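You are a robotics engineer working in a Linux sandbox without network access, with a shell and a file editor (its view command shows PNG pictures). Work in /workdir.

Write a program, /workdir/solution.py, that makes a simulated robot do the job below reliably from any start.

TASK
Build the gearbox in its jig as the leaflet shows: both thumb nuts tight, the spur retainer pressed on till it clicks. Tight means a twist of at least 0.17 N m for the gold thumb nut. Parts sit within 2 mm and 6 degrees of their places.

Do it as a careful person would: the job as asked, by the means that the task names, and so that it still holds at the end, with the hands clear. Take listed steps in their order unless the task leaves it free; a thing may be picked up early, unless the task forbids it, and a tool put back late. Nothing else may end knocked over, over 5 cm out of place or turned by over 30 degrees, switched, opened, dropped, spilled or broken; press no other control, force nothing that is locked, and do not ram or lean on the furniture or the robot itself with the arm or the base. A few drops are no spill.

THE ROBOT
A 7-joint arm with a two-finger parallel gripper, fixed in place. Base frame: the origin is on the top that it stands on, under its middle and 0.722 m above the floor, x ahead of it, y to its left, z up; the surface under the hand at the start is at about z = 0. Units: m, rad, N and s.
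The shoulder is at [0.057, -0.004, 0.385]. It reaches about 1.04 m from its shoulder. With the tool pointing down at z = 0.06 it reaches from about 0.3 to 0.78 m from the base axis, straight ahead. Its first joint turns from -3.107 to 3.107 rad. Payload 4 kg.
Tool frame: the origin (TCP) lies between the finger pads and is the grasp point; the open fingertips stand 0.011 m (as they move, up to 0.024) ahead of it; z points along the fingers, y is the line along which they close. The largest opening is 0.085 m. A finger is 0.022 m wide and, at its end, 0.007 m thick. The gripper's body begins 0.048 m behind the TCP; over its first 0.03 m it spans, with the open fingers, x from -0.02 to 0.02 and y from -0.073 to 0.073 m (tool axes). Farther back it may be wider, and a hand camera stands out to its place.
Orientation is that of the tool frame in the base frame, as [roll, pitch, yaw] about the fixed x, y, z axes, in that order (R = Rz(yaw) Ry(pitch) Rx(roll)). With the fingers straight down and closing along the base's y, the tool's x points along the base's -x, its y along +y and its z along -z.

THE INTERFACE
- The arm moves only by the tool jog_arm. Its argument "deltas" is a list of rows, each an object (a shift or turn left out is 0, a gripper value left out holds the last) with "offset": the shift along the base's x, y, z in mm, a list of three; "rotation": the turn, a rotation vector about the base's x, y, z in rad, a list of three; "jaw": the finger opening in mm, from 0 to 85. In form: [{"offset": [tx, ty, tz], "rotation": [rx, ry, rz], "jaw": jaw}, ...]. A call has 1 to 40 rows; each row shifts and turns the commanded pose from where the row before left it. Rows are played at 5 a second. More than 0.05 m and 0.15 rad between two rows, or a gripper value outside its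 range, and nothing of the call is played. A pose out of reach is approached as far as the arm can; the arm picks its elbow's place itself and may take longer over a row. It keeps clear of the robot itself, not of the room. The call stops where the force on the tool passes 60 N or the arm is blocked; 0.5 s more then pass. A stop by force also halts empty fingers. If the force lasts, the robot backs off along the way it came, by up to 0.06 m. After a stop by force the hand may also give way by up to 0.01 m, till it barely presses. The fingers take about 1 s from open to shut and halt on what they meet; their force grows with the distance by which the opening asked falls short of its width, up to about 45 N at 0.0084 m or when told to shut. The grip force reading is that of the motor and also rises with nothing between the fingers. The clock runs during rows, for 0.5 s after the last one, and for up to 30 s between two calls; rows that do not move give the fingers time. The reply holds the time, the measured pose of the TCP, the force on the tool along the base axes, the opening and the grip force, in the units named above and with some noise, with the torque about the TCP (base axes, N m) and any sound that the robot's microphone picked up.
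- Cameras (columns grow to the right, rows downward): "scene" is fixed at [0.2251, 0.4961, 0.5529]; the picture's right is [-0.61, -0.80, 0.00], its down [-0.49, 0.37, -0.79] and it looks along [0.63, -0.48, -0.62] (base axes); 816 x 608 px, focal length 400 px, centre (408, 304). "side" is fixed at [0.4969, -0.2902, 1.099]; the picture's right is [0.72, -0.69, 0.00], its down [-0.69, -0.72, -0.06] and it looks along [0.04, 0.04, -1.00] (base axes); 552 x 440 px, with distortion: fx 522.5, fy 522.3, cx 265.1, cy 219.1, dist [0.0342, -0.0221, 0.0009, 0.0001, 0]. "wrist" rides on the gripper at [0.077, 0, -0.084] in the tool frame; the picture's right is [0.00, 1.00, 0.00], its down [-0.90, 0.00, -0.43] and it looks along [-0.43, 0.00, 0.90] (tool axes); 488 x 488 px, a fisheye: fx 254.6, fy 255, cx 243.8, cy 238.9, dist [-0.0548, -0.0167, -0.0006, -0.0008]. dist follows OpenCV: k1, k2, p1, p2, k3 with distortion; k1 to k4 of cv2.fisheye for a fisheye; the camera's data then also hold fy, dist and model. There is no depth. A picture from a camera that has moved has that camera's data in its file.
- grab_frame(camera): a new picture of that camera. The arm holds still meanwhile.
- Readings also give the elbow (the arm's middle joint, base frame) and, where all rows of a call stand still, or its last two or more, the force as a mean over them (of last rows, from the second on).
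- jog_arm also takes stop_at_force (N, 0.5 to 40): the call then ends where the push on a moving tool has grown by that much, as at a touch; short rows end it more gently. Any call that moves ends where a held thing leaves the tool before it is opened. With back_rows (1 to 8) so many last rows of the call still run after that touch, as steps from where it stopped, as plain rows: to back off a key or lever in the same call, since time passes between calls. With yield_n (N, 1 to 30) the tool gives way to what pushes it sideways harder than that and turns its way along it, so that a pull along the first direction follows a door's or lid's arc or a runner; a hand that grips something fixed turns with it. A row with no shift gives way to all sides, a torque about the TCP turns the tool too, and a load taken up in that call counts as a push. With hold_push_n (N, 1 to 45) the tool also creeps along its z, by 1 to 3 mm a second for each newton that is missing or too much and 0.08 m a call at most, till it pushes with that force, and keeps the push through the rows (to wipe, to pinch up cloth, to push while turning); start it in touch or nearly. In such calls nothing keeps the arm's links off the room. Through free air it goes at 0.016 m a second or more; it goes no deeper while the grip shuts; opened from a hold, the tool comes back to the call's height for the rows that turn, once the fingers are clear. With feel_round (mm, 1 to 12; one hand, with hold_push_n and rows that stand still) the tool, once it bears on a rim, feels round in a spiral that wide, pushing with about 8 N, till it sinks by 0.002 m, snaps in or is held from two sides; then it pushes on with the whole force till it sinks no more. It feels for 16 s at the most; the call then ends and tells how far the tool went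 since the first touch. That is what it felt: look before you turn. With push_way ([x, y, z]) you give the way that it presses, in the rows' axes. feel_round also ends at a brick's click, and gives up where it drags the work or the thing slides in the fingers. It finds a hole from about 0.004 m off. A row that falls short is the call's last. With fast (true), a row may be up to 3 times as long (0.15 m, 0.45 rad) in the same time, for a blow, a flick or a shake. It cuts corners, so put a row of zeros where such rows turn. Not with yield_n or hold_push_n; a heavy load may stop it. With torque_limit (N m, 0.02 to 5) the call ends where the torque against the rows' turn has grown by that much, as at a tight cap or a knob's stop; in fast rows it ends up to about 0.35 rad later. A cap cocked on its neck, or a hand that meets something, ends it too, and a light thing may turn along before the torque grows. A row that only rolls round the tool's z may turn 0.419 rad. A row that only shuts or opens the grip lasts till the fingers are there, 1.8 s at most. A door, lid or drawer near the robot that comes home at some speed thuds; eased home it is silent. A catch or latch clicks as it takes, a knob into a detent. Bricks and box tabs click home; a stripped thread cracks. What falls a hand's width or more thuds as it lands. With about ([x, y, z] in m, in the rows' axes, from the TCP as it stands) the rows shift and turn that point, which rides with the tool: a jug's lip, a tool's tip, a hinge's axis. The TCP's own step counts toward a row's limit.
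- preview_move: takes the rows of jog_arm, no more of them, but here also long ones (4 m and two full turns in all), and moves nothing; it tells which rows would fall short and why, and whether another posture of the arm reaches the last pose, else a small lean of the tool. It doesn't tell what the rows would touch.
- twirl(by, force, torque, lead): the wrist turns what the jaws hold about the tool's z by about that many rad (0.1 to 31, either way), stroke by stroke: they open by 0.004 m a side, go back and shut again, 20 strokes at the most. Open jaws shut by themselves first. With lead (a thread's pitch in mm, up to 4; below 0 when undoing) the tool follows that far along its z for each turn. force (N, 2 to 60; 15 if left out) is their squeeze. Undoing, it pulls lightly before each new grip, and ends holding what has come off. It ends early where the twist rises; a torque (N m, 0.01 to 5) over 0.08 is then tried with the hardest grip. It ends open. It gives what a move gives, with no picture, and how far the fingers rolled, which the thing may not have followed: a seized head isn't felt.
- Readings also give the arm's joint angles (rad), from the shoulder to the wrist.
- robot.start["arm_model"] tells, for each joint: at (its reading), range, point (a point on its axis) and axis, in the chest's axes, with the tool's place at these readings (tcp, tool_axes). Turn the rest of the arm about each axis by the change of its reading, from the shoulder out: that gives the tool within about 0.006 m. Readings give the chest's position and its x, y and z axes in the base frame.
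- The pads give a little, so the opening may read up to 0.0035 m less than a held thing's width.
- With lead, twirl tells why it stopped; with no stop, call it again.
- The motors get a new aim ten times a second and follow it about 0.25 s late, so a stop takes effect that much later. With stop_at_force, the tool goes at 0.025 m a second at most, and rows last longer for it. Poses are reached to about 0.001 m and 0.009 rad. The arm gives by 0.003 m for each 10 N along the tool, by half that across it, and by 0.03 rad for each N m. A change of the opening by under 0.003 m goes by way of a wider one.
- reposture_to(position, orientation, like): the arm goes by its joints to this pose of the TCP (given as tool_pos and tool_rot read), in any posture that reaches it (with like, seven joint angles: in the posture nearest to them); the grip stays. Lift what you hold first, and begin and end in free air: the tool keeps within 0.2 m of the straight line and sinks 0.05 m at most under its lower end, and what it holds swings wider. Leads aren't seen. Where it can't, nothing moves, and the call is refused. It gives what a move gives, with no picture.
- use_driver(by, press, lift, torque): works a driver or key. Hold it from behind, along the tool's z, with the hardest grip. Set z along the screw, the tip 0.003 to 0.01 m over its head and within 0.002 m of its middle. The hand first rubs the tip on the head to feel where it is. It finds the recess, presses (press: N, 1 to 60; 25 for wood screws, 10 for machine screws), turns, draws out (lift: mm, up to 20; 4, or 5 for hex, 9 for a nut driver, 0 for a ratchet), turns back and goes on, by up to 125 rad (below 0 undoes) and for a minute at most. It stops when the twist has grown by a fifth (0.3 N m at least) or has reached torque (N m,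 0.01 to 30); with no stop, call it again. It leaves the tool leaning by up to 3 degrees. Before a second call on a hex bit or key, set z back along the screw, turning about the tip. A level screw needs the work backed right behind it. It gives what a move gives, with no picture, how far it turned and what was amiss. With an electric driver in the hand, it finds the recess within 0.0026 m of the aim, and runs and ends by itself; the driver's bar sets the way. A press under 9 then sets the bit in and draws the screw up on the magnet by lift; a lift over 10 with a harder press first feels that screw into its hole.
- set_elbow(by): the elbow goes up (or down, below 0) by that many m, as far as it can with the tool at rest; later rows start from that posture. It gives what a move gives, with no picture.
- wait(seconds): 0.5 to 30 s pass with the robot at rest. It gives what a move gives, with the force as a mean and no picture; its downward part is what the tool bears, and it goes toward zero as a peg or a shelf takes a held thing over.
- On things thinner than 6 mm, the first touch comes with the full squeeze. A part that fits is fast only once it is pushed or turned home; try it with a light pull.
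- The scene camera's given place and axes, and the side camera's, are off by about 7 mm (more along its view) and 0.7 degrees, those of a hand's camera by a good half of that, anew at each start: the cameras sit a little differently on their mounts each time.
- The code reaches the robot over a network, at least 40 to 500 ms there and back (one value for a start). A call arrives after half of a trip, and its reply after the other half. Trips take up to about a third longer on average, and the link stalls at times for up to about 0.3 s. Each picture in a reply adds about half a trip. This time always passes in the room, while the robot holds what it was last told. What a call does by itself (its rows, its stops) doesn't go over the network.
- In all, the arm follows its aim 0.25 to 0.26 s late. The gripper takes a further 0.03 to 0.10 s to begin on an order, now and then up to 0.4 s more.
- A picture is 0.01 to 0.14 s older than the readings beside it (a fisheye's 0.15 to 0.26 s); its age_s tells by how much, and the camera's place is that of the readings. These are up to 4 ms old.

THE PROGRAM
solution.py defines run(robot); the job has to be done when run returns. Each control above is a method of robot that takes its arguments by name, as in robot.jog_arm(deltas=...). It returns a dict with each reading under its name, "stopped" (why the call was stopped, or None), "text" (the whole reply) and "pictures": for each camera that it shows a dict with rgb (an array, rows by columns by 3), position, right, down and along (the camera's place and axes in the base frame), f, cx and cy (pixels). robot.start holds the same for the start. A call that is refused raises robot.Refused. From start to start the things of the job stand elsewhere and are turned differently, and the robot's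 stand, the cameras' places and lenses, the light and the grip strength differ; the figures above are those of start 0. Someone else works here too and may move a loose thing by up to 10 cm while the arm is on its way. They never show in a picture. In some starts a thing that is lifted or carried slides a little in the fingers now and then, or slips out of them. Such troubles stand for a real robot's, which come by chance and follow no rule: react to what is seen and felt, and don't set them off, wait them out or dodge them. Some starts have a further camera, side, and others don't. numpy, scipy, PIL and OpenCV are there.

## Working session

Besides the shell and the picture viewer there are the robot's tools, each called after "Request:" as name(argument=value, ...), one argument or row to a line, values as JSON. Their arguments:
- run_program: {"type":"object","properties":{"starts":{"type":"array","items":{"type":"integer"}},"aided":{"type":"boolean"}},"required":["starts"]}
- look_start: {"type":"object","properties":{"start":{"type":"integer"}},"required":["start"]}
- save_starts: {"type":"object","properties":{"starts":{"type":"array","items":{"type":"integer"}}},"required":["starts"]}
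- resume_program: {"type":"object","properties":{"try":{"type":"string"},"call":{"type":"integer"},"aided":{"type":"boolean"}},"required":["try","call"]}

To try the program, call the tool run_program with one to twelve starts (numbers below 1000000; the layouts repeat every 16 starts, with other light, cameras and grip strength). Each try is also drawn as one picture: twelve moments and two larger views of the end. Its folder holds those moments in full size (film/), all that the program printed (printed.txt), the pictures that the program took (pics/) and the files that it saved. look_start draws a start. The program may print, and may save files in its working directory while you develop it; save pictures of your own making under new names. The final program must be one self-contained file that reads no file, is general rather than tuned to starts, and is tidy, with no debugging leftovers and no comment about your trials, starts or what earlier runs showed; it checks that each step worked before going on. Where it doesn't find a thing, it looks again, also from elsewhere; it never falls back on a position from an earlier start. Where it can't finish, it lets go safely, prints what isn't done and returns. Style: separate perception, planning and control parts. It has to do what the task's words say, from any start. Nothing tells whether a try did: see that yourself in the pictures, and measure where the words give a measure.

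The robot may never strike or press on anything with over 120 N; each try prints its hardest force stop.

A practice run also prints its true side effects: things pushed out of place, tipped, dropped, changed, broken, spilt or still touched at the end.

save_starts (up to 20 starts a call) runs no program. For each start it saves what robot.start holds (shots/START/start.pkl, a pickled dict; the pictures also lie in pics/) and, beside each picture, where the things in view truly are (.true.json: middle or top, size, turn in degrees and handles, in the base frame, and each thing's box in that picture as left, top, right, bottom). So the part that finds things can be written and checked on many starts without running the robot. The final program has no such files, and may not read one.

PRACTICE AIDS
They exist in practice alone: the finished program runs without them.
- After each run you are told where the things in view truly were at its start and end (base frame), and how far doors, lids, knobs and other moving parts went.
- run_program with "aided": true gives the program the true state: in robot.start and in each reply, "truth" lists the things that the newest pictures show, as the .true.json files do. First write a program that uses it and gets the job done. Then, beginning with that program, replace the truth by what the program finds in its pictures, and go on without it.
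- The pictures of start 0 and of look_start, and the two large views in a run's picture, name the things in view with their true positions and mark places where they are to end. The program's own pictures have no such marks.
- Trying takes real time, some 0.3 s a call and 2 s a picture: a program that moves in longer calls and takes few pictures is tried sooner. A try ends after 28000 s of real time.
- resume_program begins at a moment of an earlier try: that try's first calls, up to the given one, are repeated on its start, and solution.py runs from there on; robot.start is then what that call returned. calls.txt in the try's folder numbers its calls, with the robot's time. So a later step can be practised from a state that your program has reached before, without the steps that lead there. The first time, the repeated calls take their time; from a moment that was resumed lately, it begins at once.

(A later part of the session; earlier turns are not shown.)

```bash
cd /workdir && cat src/m_plan.py src/n_grasp.py
```

```text
# ======================================================================================
# Planning: postures, clearances, routes and viewpoints
# ======================================================================================


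def posture(tool):
    """Joint angles that reach a tool pose with the elbow straight up, or None."""
    wrist = tool.p - HAND * tool.axis - SHOULDER
    span = norm(wrist)
    bend = (span ** 2 - UPPER_ARM ** 2 - FOREARM ** 2) / (2 * UPPER_ARM * FOREARM)
    if not np.cos(2.49) < bend < np.cos(0.14):
        return None
    base, elbow = bearing_of(wrist), np.arccos(bend)
    shoulder = np.arccos(wrist[2] / span) - np.arctan2(FOREARM * np.sin(elbow), UPPER_ARM + FOREARM * bend)
    rest = rot(-(shoulder + elbow) * Y) @ rot(-base * UP) @ tool.R
    swing = np.arctan(rest[1, 2] / (rest[0, 2] + 1e-12)) if abs(rest[1, 2]) > 0.02 else 0.0
    rest = rot(-swing * UP) @ rest
    pitch = np.arctan2(rest[0, 2], rest[2, 2])
    roll = wrap(np.pi - bearing_of((rot(-pitch * Y) @ rest)[:, 0]))
    joints = np.array([base, shoulder, 0, elbow, -swing, pitch, roll])
    return joints if abs(base) < 2.3 and abs(shoulder) < 2.1 and abs(pitch) < 1.9 and abs(roll) < 2.85 else None


def strain(joints):
    """How awkward a posture is: near a joint's end, stretched, or with the wrist's axes in line."""
    return (ramp(abs(joints[6]), 2.2, 2.85) + ramp(joints[3], 0.55, 0.1) + ramp(joints[3], 2.38, 2.5)
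            + 2 * ramp(abs(joints[4]), 0.5, 1.3) * ramp(abs(joints[5]), 0.6, 0.2))


class Linkage:
    """Forward kinematics from the robot's own arm model."""

    def __init__(self, start):
        model, chest = start["arm_model"], np.array(start["chest position"])
        self.at, self.axes = np.array(model["at"]), np.array(model["axis"])
        self.points = (np.array(model["point"]) + chest) * 1000
        self.tool = Pose((np.array(model["tcp"]) + chest) * 1000, np.array(model["tool_axes"]).T)

    def place(self, joints):
        """The tool's pose and the elbow's position."""
        moved = Pose()
        for index, (turn, point) in enumerate(zip(rot(self.axes * (joints - self.at)[:, None]), self.points)):
            moved = moved @ Pose(point - turn @ point, turn)
            if index == 3:
                elbow = moved(point)
        return moved @ self.tool, elbow


def box_gaps(points, boxes):
    """For each box, the distance to the nearest of the points."""
    if not len(points):
        return np.full(len(boxes), np.inf)
    outside = np.maximum(boxes[:, :1] - points, points - boxes[:, 1:])
    return np.sqrt((np.maximum(outside, 0) ** 2).sum(-1).min(1))


def lowest(tool, boxes):
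    """For each box, the height of its lowest corner."""
    return tool.p[2] + (boxes * tool.R[2]).min(1).sum(1)


def segment_gap(points, start, end):
    """The distance from a line segment to the nearest of the points."""
    way = unit(end - start)
    along = np.clip((points - start) @ way, 0, norm(end - start))
    return norm(points - start - along[:, None] * way).min(initial=np.inf)


class Space:
    """What the hand must keep clear of: all below a floor, a cloud on the things, and poses that failed."""

    def __init__(self, cloud, floor=0.0, shunned=()):
        self.floor, self.shunned = floor, shunned
        self.points = joined([ROBOT_STAND, ROBOT_MARGIN, cloud]).astype(np.float32)
        self.tall = cloud[cloud[:, 2] > 80]

    def effort(self, tool):
        """The strain of reaching a pose; infinite where the arm can't or shouldn't."""
        joints = posture(tool)
        if joints is None or any(tool.is_near(other, 60, 0.25) for other in self.shunned):
            return np.inf
        elbow = SHOULDER + rot(joints[0] * UP) @ rot(joints[1] * Y) @ UP * UPPER_ARM
        return strain(joints) if self.forearm_room(tool, elbow) > 15 else np.inf

    def gaps(self, tool, boxes, within=30.0):
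        """Each box's distance from the things, counted up to `within`."""
        points = tool.local(self.points)
        near = ((points > boxes.min((0, 1)) - within) & (points < boxes.max((0, 1)) + within)).all(1)
        return np.minimum(box_gaps(points[near].astype(np.float32), boxes.astype(np.float32)), within)

    def room(self, tool, boxes):
        """The hand's distance from the things, or half that from the floor."""
        return min(self.gaps(tool, boxes).min(), (lowest(tool, boxes).min() - self.floor) / 2)

    def forearm_room(self, tool, elbow):
        return segment_gap(self.tall, tool.p - HAND * tool.axis, elbow) - 55


def stopovers(tool):
    """Poses higher up or nearer the robot by way of which a pose may be left or reached."""
    out = at_height(tool.p - SHOULDER, 0)
    heading = bearing_of(np.cross(UP, tool.R[:, 1]))
    poses = [tool.shifted(rise * UP) for rise in (30, 70, 130, 220)] + [tool.shifted(-90 * tool.axis)]
    for reach, z in ((min(norm(out), 600), 170), (400, 330)):
        poses.append(Pose(at_height(SHOULDER + unit(out) * max(reach, 330), z), attitude(heading)))
    return poses


def plan_route(linkage, space, joints, start, goal, boxes, margin=14.0):
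    """The shortest clear chain of joint moves to the goal, as poses, or None."""
    margins = [min(margin, space.room(end, boxes) - 3) for end in (start, goal)]
    poses = [start, goal] + [pose for pose in stopovers(start) + stopovers(goal)[::-1]
                             if space.effort(pose) < np.inf and space.room(pose, boxes) >= margin]
    angles = [joints] + [posture(pose) for pose in poses[1:]]
    known = {}

    def is_clear(a, b):
        if (a, b) not in known:
            need = min([margins[end] for end in (a, b) if end < 2], default=margin)
            sweep = abs(angles[b] - angles[a]) @ [800, 600, 300, 500, 200, 300, 100]
            places = map(linkage.place, np.linspace(angles[a], angles[b], int(sweep / 30) + 3)[1:-1])
            known[a, b] = all(space.room(tool, boxes) >= max(need, 1.0) and space.forearm_room(tool, elbow) > 10
                              for tool, elbow in places)
        return known[a, b]

    def length(chain):
        return sum(norm(poses[a].p - poses[b].p) + 60 * abs(angles[a] - angles[b]).max() + 40
                   for a, b in zip(chain, chain[1:]))

    chains = [(0, *via, 1) for count in (0, 1, 2) for via in itertools.combinations(range(2, len(poses)), count)]
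    for chain in sorted(chains, key=length):
        if all(is_clear(a, b) for a, b in zip(chain, chain[1:])):
            return [poses[index] for index in chain[1:]]
    return None


def cheapest(options, penalty):
    """The least of (cost, option) once `penalty(option)` is added to each cost."""
    least, best = np.inf, None
    for cost, option in sorted(options, key=lambda entry: entry[0]):
        if cost >= least:
            break
        cost += penalty(option)
        if cost < least:
            least, best = cost, option
    return least, best


def view_penalty(space, tool, target):
    effort = space.effort(tool)
    if effort == np.inf or space.room(tool, hand_boxes(OPEN, 20)) < 12:
        return np.inf
    return effort + 3 * (segment_gap(joined([space.tall, ROBOT_STAND]), tool(NOMINAL_MOUNT.p), target) < 15)


def plan_view(space, target, distance, roll, side=0.0, slant=0.0):
    """A clear tool pose whose camera sees the target from above, or slanting from the bearing `side`."""
    wish = np.cos(slant) * UP + np.sin(slant) * rot(side * UP) @ X
    outward = bearing_of(target - SHOULDER)
    options = []
    for turn, lean in itertools.product(np.radians(np.arange(-150, 151, 30)), np.radians(np.arange(-45, 76, 15))):
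        axes = attitude(outward + turn, lean)
        for off, stretch in itertools.product(np.radians([-30, -15, 0, 15]), (1.0, 1.25, 1.6)):
            ray = axes @ [np.sin(off), 0, np.cos(off)]
            cost = (4 * norm(ray + wish) + 0.7 * abs(lean) + abs(off + 0.26) + 3 * (stretch - 1)
                    + 0.25 * abs(turn - roll))
            options.append((cost, Pose(target - ray * distance * stretch - axes @ NOMINAL_MOUNT.p, axes)))
    return cheapest(options, lambda tool: view_penalty(space, tool, target))[1]


# ======================================================================================
# Planning: grips and places
# ======================================================================================

STANDOFF = 45.0                 # the straight last stretch to a grip
SPARE_OPENING = 10.0


@dataclass(frozen=True, eq=False)
class Grip:
    hold: Hold
    pose: Pose                  # of the tool in the part's frame

    @property
    def lean(self):
        return np.pi - self.pose.tilt

    @property
    def pinch(self):
        """The middle between the fingertips, in the tool frame."""
        return (tip_reach(self.hold.width) - 4) * UP


def closed_grip(hold, pose):
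    """The grip once the pads, closing from a tool pose in the part's frame, have centred and squared the part."""
    pose = pose.turned(np.cross(pose.R[:, 1], unit(at_height(pose.R[:, 1], 0))), pose(Grip(hold, pose).pinch))
    return Grip(hold, pose.shifted(pose.local(hold.x * X)[1] * pose.R[:, 1]))


def contact_length(grip):
    """How much of the hold's line lies on a finger's pad."""
    hold = grip.hold
    x, _, z = grip.pose.local(np.arange(hold.low, hold.high, 0.25)[:, None] * UP + hold.x * X).T
    return 0.25 * np.sum((abs(x) < PAD_HALF_WIDTH) & (abs(z - tip_reach(hold.width) + 18) < 18))


@lru_cache
def grips(kind):
    """All ways to take hold of a kind of part, as (cost, grip)."""
    found = []
    leans = np.radians(np.r_[-140:141:10, 45, 55, 65] if kind.is_round else np.r_[-60:61:10, 45, 55, 65])
    for hold_rank, hold in enumerate(kind.holds):
        boxes = hand_boxes(hold.width + SPARE_OPENING, hold.width + 4)
        for (rank, tip), lean, offset, side in itertools.product(enumerate(hold.tips), leans, (0, -5, 5, -9, 9),
                                                                 spokes(hold.sides)):
            height = tip + PAD_HALF_WIDTH * abs(np.sin(lean)) + offset * np.sin(lean) + 2 * np.cos(lean)
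            anchor = np.array([hold.x, 0, height if abs(lean) < 1.3 else (hold.low + hold.high) / 2])
            axes = attitude(bearing_of(side), lean)
            grip = Grip(hold, Pose(anchor - axes @ [offset, 0, tip_reach(hold.width) - 2], axes))
            contact = contact_length(grip)
            if contact >= 3.5 and box_gaps(grip.pose.local(kind.cloud), boxes).min() > 0.3:
                found.append((1.5 * hold_rank + 0.6 * rank + 2.5 * abs(lean) + 0.08 * abs(offset)
                              + 2 * ramp(contact, 8, 3) + abs(side[1]), grip))
    return found


def spins(pose, count=36):
    """A pose turned about its own axis, beginning in the plane of its tilt or, if level, of the arm."""
    sideways = unit(np.cross(UP, pose.axis if 0.05 < pose.tilt < 3.09 else pose.p - SHOULDER))
    ahead = unit(np.cross(sideways, pose.axis))
    axes = np.c_[ahead, np.cross(pose.axis, ahead), pose.axis]
    return [Pose(pose.p, axes @ rot(bearing_of(way) * UP)) for way in spokes(count)]


def equals(kind, pose):
    """The poses in which a part takes up the same room."""
    return spins(pose) if kind.is_round else [pose]


def grip_penalty(space, tool, hold, way_out):
    """How tight it is for the hand to grip or let go at a pose, and to come and go along `way_out`."""
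    boxes = hand_boxes(hold.width + SPARE_OPENING, hold.width)
    if (lowest(tool, boxes) < HAND_CLEARANCES - 0.8).any():
        return np.inf
    penalty = max(space.effort(tool), space.effort(tool.shifted(STANDOFF * way_out)))
    for out in (0, 0.4 * STANDOFF, STANDOFF):
        if penalty < np.inf:
            spare = space.gaps(tool.shifted(out * way_out), boxes, 20.0) - HAND_CLEARANCES
            penalty += ramp(spare.min(), 12, 0) ** 2 if spare.min() >= 0 else np.inf
    return penalty


def plan_handhold(space, poses, grip, tool, taking):
    """Of a part's possible poses, the easiest for taking or leaving it with a grip, as (cost, pose)."""
    def penalty(pose):
        hand = pose @ grip.pose
        return grip_penalty(space, hand if taking else hand.shifted(2.5 * UP), grip.hold, -hand.axis if taking else UP)

    return cheapest([(0.25 * tool.angle_to(pose @ grip.pose), pose) for pose in poses], penalty)


@dataclass(frozen=True)
class Transfer:
    grip: Grip
    source: Pose                # of the part
    goal: Pose


def plan_transfer(space, part, goals, tool, most_lean=np.pi):
    """The best way to take a part so that it can be left in one of the goal poses, or None."""
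    sources, transfers = equals(part.kind, part.pose), {}
    if part.kind.reversible and part.pose.tilt > 1:
        sources += spins(part.pose @ Pose(part.kind.height * UP, rot(np.pi * X)))

    def penalty(grip):
        taking, source = plan_handhold(space, sources, grip, tool, True)
        if source is None:
            return np.inf
        leaving, goal = plan_handhold(space, goals, grip, source @ grip.pose, False)
        transfers[grip] = Transfer(grip, source, goal)
        return 0.4 * (taking + leaving)

    options = [option for option in grips(part.kind) if goals and option[1].lean <= most_lean]
    return transfers.get(cheapest(options, penalty)[1])


def free_spots(bench, part, count=2):
    """Places on the bare table, within easy reach, where a part can be set down."""
    spots = bench.bare_table
    room = distances(spots, at_height(joined([bench.cloud(part), ROBOT_STAND]), 0)) - part.kind.radius
    cost = (4 * ramp(room, 70, 10) + 3 * ramp(abs(norm(spots - at_height(SHOULDER, 0)) - 450), 80, 200)
            + norm(spots - part.middle) / 500 + np.where(room > 10, 0, np.inf))
    found = []
    while len(found) < count and cost.min(initial=np.inf) < np.inf:
        found.append(spots[cost.argmin()])
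        cost[norm(spots - found[-1]) < 80] = np.inf
    return found


def resting_places(bench, space, part):
    """Sets of poses for setting a part down: upright, and failing that lying so that it can be stood up."""
    kind, spots = part.kind, free_spots(bench, part)
    upright = [pose for spot in spots for pose in spins(Pose(spot), 12)]
    yield upright
    if kind.is_round and part.pose.tilt > 1:
        lying = [resting(kind, spot, bearing_of(spot - SHOULDER) + turn, kind.lying_tilt)
                 for spot in spots for turn in (-1.57, 1.57)]
        yield [pose for other in lying if plan_transfer(space, other, upright, other.pose)
               for pose in spins(other.pose, 2)]


def load_boxes(kind, grip):
    """A held part as boxes in the tool frame."""
    points = grip.pose.local(kind.cloud)
    cells = np.floor(points[:, 0] / 30 + 0.5) * 100 + np.floor(points[:, 2] / 30 + 0.5)
    return [[points[cells == cell].min(0), points[cells == cell].max(0)] for cell in np.unique(cells)]


def place_of(bench, step, host):
    """Where a step's part belongs, going by the part of an earlier step or, with None, by the jig."""
    base = bench.jig if host is None else bench.built[host].pose
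    on_axis = host is not None and STEPS[host].kind.is_round
    return level_pose(*(base.p if on_axis else base(step.x * X))[:2], JIG_HEIGHT + step.z, base.yaw)
```

```bash
cd /workdir && cat src/p_arm.py src/r_scout.py
```

```text
# ======================================================================================
# Control: the arm
# ======================================================================================


class Trouble(Exception):
    """A step did not work out."""


class Unreachable(Trouble):
    """The arm can't get to a pose."""


class Dropped(Trouble):
    """The part is no longer between the fingers."""


class Arm:
    """Moves the robot and keeps its latest readings."""

    def __init__(self, robot):
        self.robot = robot
        self.linkage = Linkage(robot.start)
        self.camera = Camera(robot.start["pictures"]["wrist"])
        self.read(robot.start)
        self.aim = self.tool
        self.held_width = 0.0
        self.shunned = []       # poses that did not work out

    def read(self, reply):
        self.reply = reply
        self.tool = Pose(np.array(reply["tool_pos"]) * 1000, Rotation.from_euler("xyz", reply["tool_rot"]).as_matrix())
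        self.joints = np.array(reply["joint angles"])
        self.force = np.array(reply.get("mean force", reply["force"]))
        self.opening = reply["opening"] * 1000

    def call(self, control, aim=None, **arguments):
        """Runs a control of the robot that is meant to leave the commanded pose at `aim`."""
        try:
            self.read(getattr(self.robot, control)(**arguments))
        except self.robot.Refused as refusal:
            raise Unreachable(f"{control} was refused: {refusal}") from None
        cut_short = self.reply["stopped"] or "out of reach" in self.reply["text"]
        self.aim = self.tool if aim is None or cut_short else aim
        if self.held_width and ("left the tool" in self.reply["text"] or self.opening < self.held_width / 2):
            self.held_width = 0.0
            raise Dropped("it slipped out of the fingers")

    def line(self, goal, step=20.0, rest=0, **options):
        """A straight move in rows of `step`, with `rest` still rows at its end."""
        shift, turn = goal.p - self.aim.p, rotvec(goal.R @ self.aim.R.T)
        count = int(np.clip(np.ceil(max(norm(shift) / step, norm(turn) / 0.1)), 1, 40 - rest))
        rows = [{"offset": (shift / count).tolist(), "rotation": (turn / count).tolist()}] * count
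        self.call("jog_arm", goal, deltas=rows + [{}] * rest, **options)

    def shift(self, offset, **options):
        self.line(self.aim.shifted(offset), **options)

    def steer(self, goal, **options):
        """A straight move that makes up for the joints' present lag."""
        self.line(Pose(goal.p + self.aim.p - self.tool.p, goal.R @ self.tool.R.T @ self.aim.R), **options)

    def creep(self, goal, tolerance=0.45):
        """Closes in on a pose in shrinking steps; False if something is touched on the way."""
        start = self.tool.p - goal.p
        for gap in [gap for gap in (8, 3, 1) if gap < norm(start)] + [0] * 3:
            self.steer(goal.shifted(gap * unit(start)), step=5, rest=1, stop_at_force=6)
            if self.reply["stopped"]:
                return False
            if self.tool.is_near(goal, tolerance, 0.008):
                break
        return True

    def touch(self, goal, force=5.0):
        """Goes slowly toward a pose until something is met."""
        self.steer(goal, step=2, stop_at_force=force)

    def press(self, force, seconds=2.0, **options):
        self.call("jog_arm", deltas=[{}] * round(5 * seconds), hold_push_n=force, push_way=[0, 0, -1], **options)

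    def jaw(self, opening):
        self.held_width = 0.0
        if abs(opening - self.opening) > 1.5:
            self.call("jog_arm", self.aim, deltas=[{"jaw": float(np.clip(opening, 0, OPEN))}, {}])

    def grasp(self, width):
        """Shuts the fingers; True if they hold something of that width."""
        self.jaw(0)
        self.held_width = width if -4 < self.opening - width < 2.5 else 0.0
        return bool(self.held_width)

    def swing(self, goal):
        """A move by the joints that ends with the elbow up."""
        try:
            self.call("reposture_to", goal, position=(goal.p / 1000).tolist(), like=posture(goal).tolist(),
                      orientation=Rotation.from_matrix(goal.R).as_euler("xyz").tolist())
        except Unreachable:
            self.shunned.append(goal)
            raise
        if not self.tool.is_near(goal, 15, 0.1):
            self.shunned.append(goal)
            raise Trouble("the arm was held up on its way")

    def travel(self, goal, space, load=()):
        """Goes to a pose by a route that keeps the hand and its load clear."""
        boxes = np.array([*hand_boxes(self.opening), *load])
        route = posture(goal) is not None and plan_route(self.linkage, space, self.joints, self.tool, goal, boxes)
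        if not route:
            self.shunned.append(goal)
            raise Unreachable("there is no clear way for the arm")
        for pose in route:
            self.swing(pose)

    def look(self):
        self.call("wait", self.aim, seconds=0.5)
        rgb = self.robot.grab_frame(camera="wrist")["pictures"]["wrist"]["rgb"]
        return View(self.camera, np.ascontiguousarray(rgb), self.tool, self.opening)


# ======================================================================================
# Control: looking round
# ======================================================================================

SEARCH_ORDER = (COVER, SPUR, SLIPPER, BLUE_BEARING, RED_BEARING, RETAINER, NUT, DIFF, SHAFT, CASE, IDLER, PIN)
HIGH_SURVEY = ((0, 110), (270, 110), (270, -130), (0, -130), (-270, -130), (-270, 110))     # in the jig's frame
LOW_SURVEY = [(x * side, y) for y, side in ((140, 1), (-30, -1), (-200, 1)) for x in (-330, -110, 110, 330)]


class Scout:
    """Takes the hand camera to where it can see, and keeps the bench up to date."""

    def __init__(self, arm, bench):
        self.arm, self.bench = arm, bench
        self.floor = CEILING - 10       # the hand stays over what isn't mapped yet
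        self.overview = []

    def space(self, without=None):
        return Space(self.bench.cloud(without), self.floor, self.arm.shunned)

    def view_from(self, pose):
        """The picture from a tool pose in a list, which is empty if the arm can't go there."""
        try:
            self.arm.travel(pose, self.space())
        except Unreachable:
            return []
        return [self.arm.look()]

    def view(self, target, distance, side=0.0, slant=0.0):
        for _ in range(5):
            pose = plan_view(self.space(), target, distance, self.arm.joints[6], side, slant)
            if pose is None:
                break
            if views := self.view_from(pose):
                return views
        return []

    def map_bench(self):
        """Finds the jig, the tall things and the parts, and calibrates the camera."""
        bench = self.bench
        self.arm.line(Pose(at_height(self.arm.aim.p, 335), self.arm.aim.R), step=30)
        bench.jig = self.find_jig()
        pairs = self.stereo_survey()
        bench.obstacles, self.floor = find_obstacles(pairs), 50.0
        self.overview = [first for first, _ in pairs] + self.calibrate()
        bench.obstacles = find_obstacles(pairs)
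        self.take_stock()
        self.floor = 0.0

    def find_jig(self):
        share, _, jig = spot_jig(self.arm.look())
        ahead = bearing_of(self.arm.tool.p - SHOULDER)
        bearings = sorted(np.radians([-80, -48, -16, 16, 48, 80]), key=lambda bearing: abs(bearing - ahead))
        for reach, bearing in itertools.product((400, 540), bearings):
            if share > 0.7:
                break
            place = at_height(SHOULDER + rot(bearing * UP) @ X * reach, 335)
            for view in self.view_from(Pose(place, attitude(bearing, 0.2))):
                share, jig = max((share, jig), spot_jig(view)[::2], key=lambda found: found[0])
        if share < 0.45:
            raise Trouble("the jig was not found")
        return jig

    def stereo_survey(self):
        pairs = []
        for x, y in HIGH_SURVEY:
            for first in self.view(self.bench.jig([x, y, -JIG_HEIGHT]), 410):
                aside = first.tool.R[:, 1]
                self.arm.shift(aside * np.copysign(40, aside @ (first.tool.p - SHOULDER)))
                pairs.append((first, self.arm.look()))
        return pairs

    def calibrate(self):
        """Fits the camera's mount to pictures of the jig's outline from several sides, and gives those pictures."""
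        jig, traces = self.bench.jig, []
        for skew in (0.0, 0.7):
            for turn, height, side in ((-1.6, 180, 60), (-1.6, 85, 0), (0, 85, -30), (0, 180, -60),
                                       (1.6, 85, 30), (1.6, 180, 0)):
                axes = attitude(bearing_of(jig.p - SHOULDER) + turn + skew)
                pose = Pose(jig.p + height * UP + axes @ [-55, side, 0], axes)
                if self.space().room(pose, hand_boxes(OPEN)) > 12:
                    for view in self.view_from(pose):
                        share, pixels, _ = spot_jig(view, jig)
                        traces += [(view, pixels)] * bool(share > 0.4)
            if len(traces) >= 5:
                mount, jig, misfit = calibrate(self.arm.camera, traces, jig)
                if misfit < 0.3:
                    self.arm.camera.remount(mount)
                    self.bench.jig = jig
                    return [view for view, _ in traces]
        raise Trouble("the camera could not be calibrated on the jig")

    def take_stock(self):
        bench, doubtful = self.bench, []
        mosaic = Mosaic(self.overview, bench.obstacles, bench.jig.p, 540)
        bench.fixtures = joined([bench.jig(JIG_CLOUD), find_rack(mosaic, bench.jig)])
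        for part in sorted(bench.parts, key=lambda part: SEARCH_ORDER.index(part.kind)):
            for sighting in bench.sightings(part, mosaic, self.overview)[:1]:
                part.pose, part.score = sighting.pose, sighting.score
            if part.score < LIKELY or part.pose.tilt > 0.05 or part.kind is PIN:
                doubtful.append(part)
        for part in doubtful:
            self.search(part, thorough=False)
        things = joined([bench.fixtures, at_height(ROBOT_STAND / 3, 0), *(part.cloud for part in bench.others())])
        bench.bare_table = find_bare_table(mosaic, things)

    def inspect(self, part, guess):
        """Looks at a place from two or three sides; True if the part is there, which then has its pose."""
        target, distance = guess.middle, 130 + 0.8 * part.kind.radius
        inward = bearing_of(SHOULDER - target)
        part.pose = guess.pose
        views = self.view(target, distance)
        for side in (inward + 0.9, inward - 1.2):
            views += self.view(target, distance, side, 0.6)
            if len(views) < 2:
                continue
            fit = self.bench.best_fit(part, guess, views, 10)
            if fit.score > CERTAIN or fit.score < 0.15:
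                break
        if len(views) < 2 or min(fit.score, prominence(fit, views) + 0.05) < LIKELY:
            part.pose, part.score = None, 0.0
            return False
        part.pose, part.score = fit.pose, fit.score
        return True

    def sweeps(self, near, thorough):
        """Ever more pictures of the table: sets of views with the middle and half the size of what they cover."""
        jig = self.bench.jig
        if near is not None and thorough:
            yield self.view(near, 280) + self.view(near, 260, bearing_of(SHOULDER - near) + 1.2, 0.5), near, 240
        yield self.overview, jig.p, 540
        for distance, slant in ((250, 0.0), (300, 0.45))[:1 + thorough]:
            self.overview = [view for x, y in LOW_SURVEY
                             for view in self.view(jig([x, y, -JIG_HEIGHT]), distance, jig.yaw - 1.5, slant)]
            yield self.overview, jig.p, 540

    def search(self, part, thorough=True):
        """Looks for a part where it was last, then round there, then all over the table; True if found."""
        tried = [] if part.pose is None else [part.middle]
        if tried and self.inspect(part, Part(part.kind, part.pose)):
            return True
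        for views, middle, half in self.sweeps(tried[0] if tried else None, thorough):
            if not views:
                continue
            sightings = self.bench.sightings(part, Mosaic(views, self.bench.obstacles, middle, half), views)
            for guess in [fit for fit in sightings if all(norm(fit.middle - place) > 8 for place in tried)][:3]:
                tried.append(guess.middle)
                if self.inspect(part, guess):
                    return True
        return False

    def refit(self, part, views, reach):
        """Measures a part anew near its place; False, and no change, if it isn't seen there."""
        fit = fit_level(part, views, reach, self.bench.neighbours(part, part.middle)) if views else Part(part.kind)
        if fit.score > LIKELY:
            part.pose, part.score = fit.pose, fit.score
        return fit.score > LIKELY

    def confirm(self, part):
        """Measures a part and its loose neighbours from where the hand is."""
        views = [self.arm.look()]
        for other in self.bench.neighbours(part, part.middle):
            if other not in self.bench.built:
                self.refit(other, views, 4)
        return self.refit(part, views, 6)
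```

```bash
cd /workdir && cat src/t_fitter.py src/x_job.py dev/hook.py dev/rd.py dev/data.py dev/mont.py
```

```text
# ======================================================================================
# Control: handling the parts
# ======================================================================================

SEATED = 1.5                    # how far over its place a part may be felt to stop
NUT_TORQUE, NUT_PITCH, NUT_TRAVEL = 0.25, 1.0, 6.0


class Fitter:
    """Fetches the parts and builds them in."""

    def __init__(self, arm, bench, scout):
        self.arm, self.bench, self.scout = arm, bench, scout
        self.part = self.grip = None    # what is in the hand

    @property
    def held_pose(self):
        return self.arm.tool @ self.grip.pose.inverse()

    def build_in(self, step):
        """Does one step of the leaflet, trying again where something goes wrong."""
        self.arm.shunned.clear()
        patience = 8.0
        while patience > 0:
            part = self.choose(step.kind)
            try:
                self.measure_hosts(step)
                transfer, direct = self.fetch(part, step)
                if direct:
                    self.seat(step, transfer.goal)
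                    self.bench.built.append(part)
                    return
                self.set_down([transfer.goal])
                patience -= 0.5
            except Trouble as trouble:
                print(f"{step.kind.name}: {trouble}")
                patience -= 0.3 if isinstance(trouble, Unreachable) else 1
                self.empty_hand()
        raise Trouble(f"the {step.kind.name} could not be built in")

    def choose(self, kind):
        """The nearest loose part of a kind, searched for if need be."""
        loose = [part for part in self.bench.parts if part.kind is kind and part not in self.bench.built]
        loose.sort(key=lambda part: (not part.disturbed,
                                     np.inf if part.pose is None else norm(part.middle - self.bench.jig.p)))
        if loose[0].score < LIKELY and not self.scout.search(loose[0]):
            raise Trouble(f"the {kind.name} was not found")
        return loose[0]

    def measure_hosts(self, step):
        if step.hosts:
            place = place_of(self.bench, step, step.hosts[0]).p
            views = self.scout.view((place + self.bench.built[step.hosts[-1]].middle) / 2, 150)
            for host in step.hosts:
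                self.scout.refit(self.bench.built[host], views, 4)

    def plan(self, part, step):
        """How to move a part: straight into its place if that works, else to where it is handier."""
        space, tool = self.scout.space(part), self.arm.tool
        if part.pose.tilt < 0.05:
            seats = equals(part.kind, place_of(self.bench, step, (None, *step.hosts)[-1]))
            if transfer := plan_transfer(space, part, seats, tool, 0.01 if part.kind is NUT else 0.72):
                return transfer, True
        for goals in resting_places(self.bench, space, part):
            if transfer := plan_transfer(space, part, goals, tool):
                return transfer, False
        self.arm.shunned.clear()
        part.score = 0.0
        raise Trouble("there is no room to take hold of it")

    def fetch(self, part, step):
        """Picks a part up; gives the plan for it."""
        arm, scout = self.arm, self.scout
        for _ in range(4):
            transfer, direct = self.plan(part, step)
            hold, part.pose = transfer.grip.hold, transfer.source
            hand = part.pose @ transfer.grip.pose
            arm.jaw(hold.width + SPARE_OPENING)
            arm.travel(hand.shifted(-STANDOFF * hand.axis), scout.space())
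            if not scout.confirm(part):
                part.score = 0.0
                raise Trouble("it is not where it was seen")
            hand = part.pose @ transfer.grip.pose
            if grip_penalty(scout.space(part), hand, hold, -hand.axis) < np.inf:
                self.take(part, hold, hand)
                return transfer, direct
        raise Trouble("it is too close to its neighbours")

    def take(self, part, hold, hand):
        arm, standoff = self.arm, self.arm.aim
        reached = arm.creep(hand) or arm.tool.is_near(hand, 1.5, 0.05)
        if not (reached and arm.grasp(hold.width)):
            part.score, part.disturbed = 0.0, True
            arm.shunned += [] if reached else [hand]
            arm.jaw(hold.width + SPARE_OPENING)
            arm.line(standoff)
            raise Trouble("the fingers did not get hold of it" if reached else "the hand met something on the way")
        self.part, self.grip = part, closed_grip(hold, part.pose.inverse() @ arm.tool)
        space, boxes = self.scout.space(part), np.array([*hand_boxes(hold.width), *load_boxes(part.kind, self.grip)])
        ways = [way for way in (UP, -hand.axis) if posture(hand.shifted(STANDOFF * way)) is not None]
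        way = max(ways, key=lambda way: min(space.gaps(hand.shifted(STANDOFF * way), boxes).min(), 10))
        arm.shift(STANDOFF * way, step=12)

    def carry(self, goal, height):
        """Brings the held part to a height over a pose, and measures how it sits in the fingers."""
        arm, part, grip = self.arm, self.part, self.grip
        arm.travel((goal @ grip.pose).shifted(height * UP), self.scout.space(part), load_boxes(part.kind, grip))
        view = arm.look()
        fit = fit_held(Part(part.kind, self.held_pose), view, arm.tool(grip.pinch))
        if fit.score > LIKELY and (not part.kind.is_round or not fit.pose.is_near(self.held_pose, 1.0, 0.05)):
            self.grip = Grip(grip.hold, fit.pose.inverse() @ arm.tool)

    def let_go(self):
        arm = self.arm
        self.part.pose, width = self.held_pose, self.grip.hold.width
        self.part = self.grip = None
        arm.jaw(width + SPARE_OPENING - 2)
        arm.shift(STANDOFF * UP, step=12)

    def set_down(self, goals):
        """Leaves the held part on the table in one of the poses."""
        arm, part = self.arm, self.part
        goal = plan_handhold(self.scout.space(part), goals, self.grip, arm.tool, False)[1] or goals[0]
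        self.carry(goal, 35)
        arm.touch((goal @ self.grip.pose).shifted(-8 * UP), 3)
        self.let_go()
        part.pose = Pose(at_height(part.pose.p, goal.p[2]), goal.R)

    def empty_hand(self):
        """After a trouble, sets down what is still held or notes where it fell."""
        for _ in range(4):
            if self.part is None or not self.arm.held_width:
                break
            try:
                self.set_down(next(resting_places(self.bench, self.scout.space(self.part), self.part)))
            except Trouble as trouble:
                print(f"{self.part.kind.name}: {trouble}")
        if self.part is not None:
            part = self.part
            if self.arm.held_width:
                self.arm.touch(Pose(at_height(self.arm.tool.p, 0), self.arm.tool.R), 3)
            self.let_go()
            part.pose, part.score, part.disturbed = level_pose(*part.pose.p[:2], 0, part.pose.yaw), 0.0, True

    def seat(self, step, goal):
        """Puts the held part into its place, fastens it there and lets go."""
        arm, part = self.arm, self.part
        entry = goal.shifted(place_of(self.bench, step, (*step.hosts, None)[0]).p - goal.p + step.entry * UP)
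        self.carry(entry, 20)
        hover = arm.aim
        arm.creep((entry @ self.grip.pose).shifted(3 * UP), 0.35)
        hand = goal @ self.grip.pose
        if not self.sink(hand, {NUT: NUT_TRAVEL, RETAINER: 4.0}.get(step.kind, 0.0)):
            arm.line(Pose(at_height(arm.aim.p, hover.p[2]), arm.aim.R), step=5)
            raise Trouble("it did not go into its place")
        if step.kind is NUT:
            self.tighten()
        elif step.kind is RETAINER:
            self.press_home(hand)
        self.let_go()
        part.pose = level_pose(*part.pose.p[:2], goal.p[2], part.pose.yaw)
        self.scout.refit(part, [arm.look()], 3)

    def sink(self, hand, proud):
        """Lowers the part, feeling for the way in where it catches, till it stands at most `proud` of its place."""
        arm = self.arm

        def is_in():
            return arm.tool.p[2] - hand.p[2] < proud + SEATED

        arm.touch(hand.shifted(-3 * UP))
        for _ in range(3):
            if is_in():
                break
            caught_at = arm.tool.p[2]
            arm.press(12, feel_round=3)
            arm.shift(3 * UP)
            arm.touch(Pose(at_height(arm.tool.p, hand.p[2] - 3), arm.tool.R), 7)
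            if arm.tool.p[2] > caught_at - 1:
                break
        return is_in()

    def tighten(self):
        arm = self.arm
        arm.held_width = 0.0
        for _ in range(5):
            arm.call("twirl", by=20, force=20, torque=NUT_TORQUE, lead=NUT_PITCH)
            if "rose to the torque" in arm.reply["text"]:
                return
        raise Trouble("it did not come tight")

    def press_home(self, hand):
        arm = self.arm
        for force in (15, 25, 35, 45):
            arm.press(force)
            if "click" in arm.reply["text"]:
                break
        arm.shift(arm.force[2] / 3.3 * UP)


# ======================================================================================
# The job
# ======================================================================================


def run(robot):
    arm, bench = Arm(robot), Bench(step.kind for step in STEPS)
    scout = Scout(arm, bench)
    fitter = Fitter(arm, bench, scout)
    try:
        scout.map_bench()
        for step in STEPS:
            fitter.build_in(step)
        print("The gearbox is built.")
    except Trouble as trouble:
        missing = ", ".join(step.kind.name for step in STEPS[len(bench.built):])
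        print(f"Stopped because {trouble}. Not built in: {missing}.")
    arm.shift(60 * UP)


# ---- dev hook ----
import pickle, time, sys, traceback, functools
np.set_printoptions(precision=1,suppress=True,linewidth=200)
cv2.setNumThreads(1)
class D: f=None; arm=None; truth=[]; n=0; bench=None; pk=None; fitter=None; last=None
def L(*a):
    if D.f is None: D.f=open('log.txt','w')
    print('%6.1f'%(D.arm.reply['t'] if D.arm else 0),*a,file=D.f,flush=True)
def PK(o):
    if D.pk is None: D.pk=open('shots.pkl','wb')
    pickle.dump(o,D.pk); D.pk.flush()
def err(part):
    if part.pose is None: return 'none'
    c=part.pose(part.kind.height/2*UP); T=[t for t in D.truth or [] if t['name']==part.kind.name and 'centre' in t]
    s='%s s%.2f at %s tilt %.0f'%(part.kind.name,part.score,c,np.degrees(part.pose.tilt))
    if not T: return s
    t=min(T,key=lambda t:norm(np.array(t['centre'])*1000-c))
    return s+' ERR %s ttilt %s'%(c-np.array(t['centre'])*1000,t['tilt'])+('' if part.kind.is_round else ' dyaw %.1f'%np.degrees(wrap(part.pose.yaw-np.radians(t['yaw']))))
def state():
    b=D.bench; f=D.fitter
    return dict(parts=[(p.kind.name,None if p.pose is None else (p.pose.p,p.pose.R),p.score,p.disturbed) for p in b.parts],built=[b.parts.index(p) for p in b.built],
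        held=None if f.part is None else (b.parts.index(f.part),f.part.kind.holds.index(f.grip.hold),f.grip.pose.p,f.grip.pose.R))
def around(cls,name,after=None,before=None):
    g=globals(); old=g[name] if cls is None else getattr(cls,name)
    def new(*a,**k):
        if before: before(*a,**k)
        r=old(*a,**k)
        if after: after(r,*a,**k)
        return r
    if cls is None: g[name]=new
    else: setattr(cls,name,new)
STD=('t:','tool_','force:','torque:','opening','grip_f','joint','elbow','chest','mean force')
class Spy:
    def __init__(s,r): s._r=r; s.start=r.start; s.Refused=r.Refused; s.calls=0
    def __getattr__(s,n):
        def f(**k):
            s.calls+=1
            try: r=getattr(s._r,n)(**k)
            except s._r.Refused as e: L('  REFUSED',n,k.get('position'),str(e)[:150]); raise
            if n=='grab_frame': D.truth=r.get('truth')
            else:
                x=[l for l in r['text'].split('\n') if l and not l.startswith(STD) and 'changed by as much' not in l]
                if x: L('  >>',n,' / '.join(x).replace('; the commanded pose is now the measured one','')[:260],'F',r['force'])
            return r
        return f
def _look(v,arm):
    tag='<'.join(f.name for f in traceback.extract_stack()[::-1] if f.name not in('new','_look','view_from','view','<listcomp>'))[:40]
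    PK(dict(n=D.n,png=cv2.imencode('.png',v.rgb)[1],tag=tag,p=v.tool.p,R=v.tool.R,opening=v.opening,truth=D.truth,t=arm.reply['t'],state=state(),call=arm.robot.calls)); v.n=D.n; D.n+=1
around(Arm,'look',_look)
def _init(r,f,arm,bench,scout): D.arm,D.bench,D.fitter=arm,bench,f; PK(dict(pic=arm.robot.start['pictures']['wrist'],start={k:v for k,v in arm.robot.start.items() if k!='pictures'}))
around(Fitter,'__init__',_init)
def _map(r,s):
    b=s.bench; m=s.arm.camera.mount; PK(dict(mount=(m.p,m.R),jig=(b.jig.p,b.jig.R),ob=b.obstacles,fx=b.fixtures,bare=b.bare_table)); L('mapped jig',b.jig.p,np.degrees(b.jig.yaw).round(1),'bare',len(b.bare_table),'cpu %.0f'%time.process_time())
around(Scout,'map_bench',_map); around(Scout,'take_stock',None,lambda s:_map(0,s))
around(Scout,'inspect',lambda r,s,p,g:L(' inspect #%d'%(D.n-1),p.kind.name,r,'guess',g.middle,'%.2f'%g.score,'|',err(D.last) if D.last else ''))
around(Bench,'best_fit',lambda r,*a:setattr(D,'last',r))
around(None,'fit_level',lambda r,*a:setattr(D,'lvl',r))
around(Scout,'refit',lambda r,s,p,v,reach,*a:L('  refit #%d'%(D.n-1),sys._getframe(2).f_code.co_name,r,err(D.lvl)) if reach!=4 or not r or p in s.bench.built else 0)
def _held(r,p,v,pinch): L('  held #%d'%v.n,'d',(r.pose.p-p.pose.p)@v.tool.R,np.degrees(rotvec(r.pose.R@p.pose.R.T)@v.tool.R),err(r),'| prior',err(p).split('ERR')[-1])
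around(None,'fit_held',_held)
around(Fitter,'build_in',None,lambda f,s:L('=====',STEPS.index(s),s.kind.name,'call',f.arm.robot.calls,'cpu %.0f'%time.process_time()))
around(Fitter,'plan',lambda r,f,p,s:L(' plan direct',r[1],'w',r[0].grip.hold.width,'lean %.0f'%np.degrees(r[0].grip.lean),'tip %.1f'%lowest(r[0].grip.pose,hand_boxes(r[0].grip.hold.width))[0],'q',posture(r[0].source@r[0].grip.pose)))
around(Arm,'creep',lambda r,a,g,*x:L('  creep',r,a.tool.p-g.p,'F',a.force))
around(Arm,'touch',lambda r,a,g,*x:L('  touch',a.tool.p-g.p,'F',a.force))
around(Arm,'press',lambda r,a,f,*x,**k:L('  press',f,k,a.tool.p,'F',a.force,'open %.1f'%a.opening))
around(Arm,'grasp',lambda r,a,w:L('  grasp',r,w,'%.1f'%a.opening,a.reply['grip_force'],'F',a.force))
_print=print
def print(*a,**k):
    _print(*a,**k)
    if 'file' not in k: L('!!',*a)
_run=run
def run(robot):
    try: _run(Spy(robot))
    except Exception: L(traceback.format_exc()); raise
    finally: L('end cpu %.0f'%time.process_time())
import sys; sys.path.insert(0,'/workdir/dev')
from data import *
def read(path):
    f=open(path+'/shots.pkl','rb'); R=[]
    while True:
        try: R.append(pickle.load(f))
        except Exception: break
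    cam=Camera(R[0]['pic']); M=[r for r in R if 'mount' in r]; info=M[-1] if M else {}; info['start']=R[0]['start']
    if M: cam.remount(Pose(*info['mount']))
    V=[]
    for r in R:
        if 'png' in r:
            v=View(cam,cv2.imdecode(r['png'],1),Pose(r['p'],r['R']),r['opening']); v.rec=r; v.tag=r['tag']; v.n=r['n']; V.append(v)
    return info,V
def bench_at(info,v):
    s=v.rec['state']; B=Bench(()); B.jig=Pose(*info['jig']); B.obstacles,B.fixtures,B.bare_table=info['ob'],info['fx'],info['bare']
    B.parts=[Part(KINDS[n],p and Pose(*p),sc,d) for n,p,sc,d in s['parts']]; B.built=[B.parts[i] for i in s['built']]
    held=None
    if s['held']:
        i,h,p,R=s['held']; held=(B.parts[i],Grip(B.parts[i].kind.holds[h],Pose(p,R)))
    return B,held
def truth_of(v,part):
    c=part.pose(part.kind.height/2*UP); T=[t for t in v.rec['truth'] or [] if t['name']==part.kind.name]
    return min(T,key=lambda t:norm(np.array(t['centre'])*1000-c)) if T else None
import sys,pickle,time,glob; sys.path.insert(0,'/workdir/dev')
from sol import *
from mont import mont
np.set_printoptions(precision=2,suppress=True,linewidth=200)
def load(path):
    info,log=pickle.load(open(path+'/shots.pkl','rb')); cam=Camera(info['pic']); cam.remount(Pose(*info['mount']))
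    V=[]
    for l in log:
        v=View(cam,l['rgb'],Pose(l['p'],l['R']),l['opening']); v.tag=l['tag']; v.rec=l; V.append(v)
    return info,Pose(*info['jig']),V
def crop(v,P,half,scale):
    u,w=v.project(np.array(P,float)); im=cv2.getRectSubPix(v.rgb,(2*half+1,2*half+1),(float(round(u)),float(round(w))))
    return cv2.resize(im,None,fx=scale,fy=scale,interpolation=cv2.INTER_CUBIC)
RUNS=['runs/010_start0']+[f'runs/011_start{s}' for s in (1,2,3,5,6,7,9,10,11,13,14)]
KINDS={k.name:k for k in (CASE,COVER,BLUE_BEARING,RED_BEARING,PIN,IDLER,DIFF,SHAFT,NUT,SLIPPER,SPUR,RETAINER)}
def overlay(v,parts,half,size,centre=None):
    c=v.project(parts[0].pose(parts[0].kind.height/2*UP) if centre is None else centre).round(); sc=size/(2*half+1)
    im=cv2.resize(cv2.getRectSubPix(v.rgb,(2*half+1,2*half+1),tuple(map(float,c))),(size,size),interpolation=cv2.INTER_CUBIC)
    for p in parts:
        for cue,pts,_,_ in contours(p.kind,p.pose.local(v.pose.p)):
            if not len(pts): continue
            pts=p.pose(pts); pts=pts[~p.hides(pts,v.pose.p)]
            for q in (v.project(pts)-c+half+.5)*sc-.5: cv2.circle(im,tuple(int(round(a*8)) for a in q),8,(0,255,0) if cue=='edge' else (255,0,255),-1,cv2.LINE_AA,3)
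    return im
import sys
from PIL import Image
def mont(files,out,cols=4,scale=1,crop=None):
    ims=[Image.open(f).convert('RGB') if isinstance(f,str) else Image.fromarray(f) for f in files]
    if crop: ims=[i.crop(crop) for i in ims]
    if scale!=1: ims=[i.resize((int(i.size[0]*scale),int(i.size[1]*scale)),Image.BICUBIC) for i in ims]
    w=max(i.size[0] for i in ims);h=max(i.size[1] for i in ims)
    M=Image.new('RGB',(w*cols,h*((len(ims)+cols-1)//cols)))
    for k,im in enumerate(ims): M.paste(im,((k%cols)*w,(k//cols)*h))
    M.save(out)
if __name__=='__main__':
    mont(sys.argv[4:],sys.argv[1],int(sys.argv[2]),float(sys.argv[3]))
```

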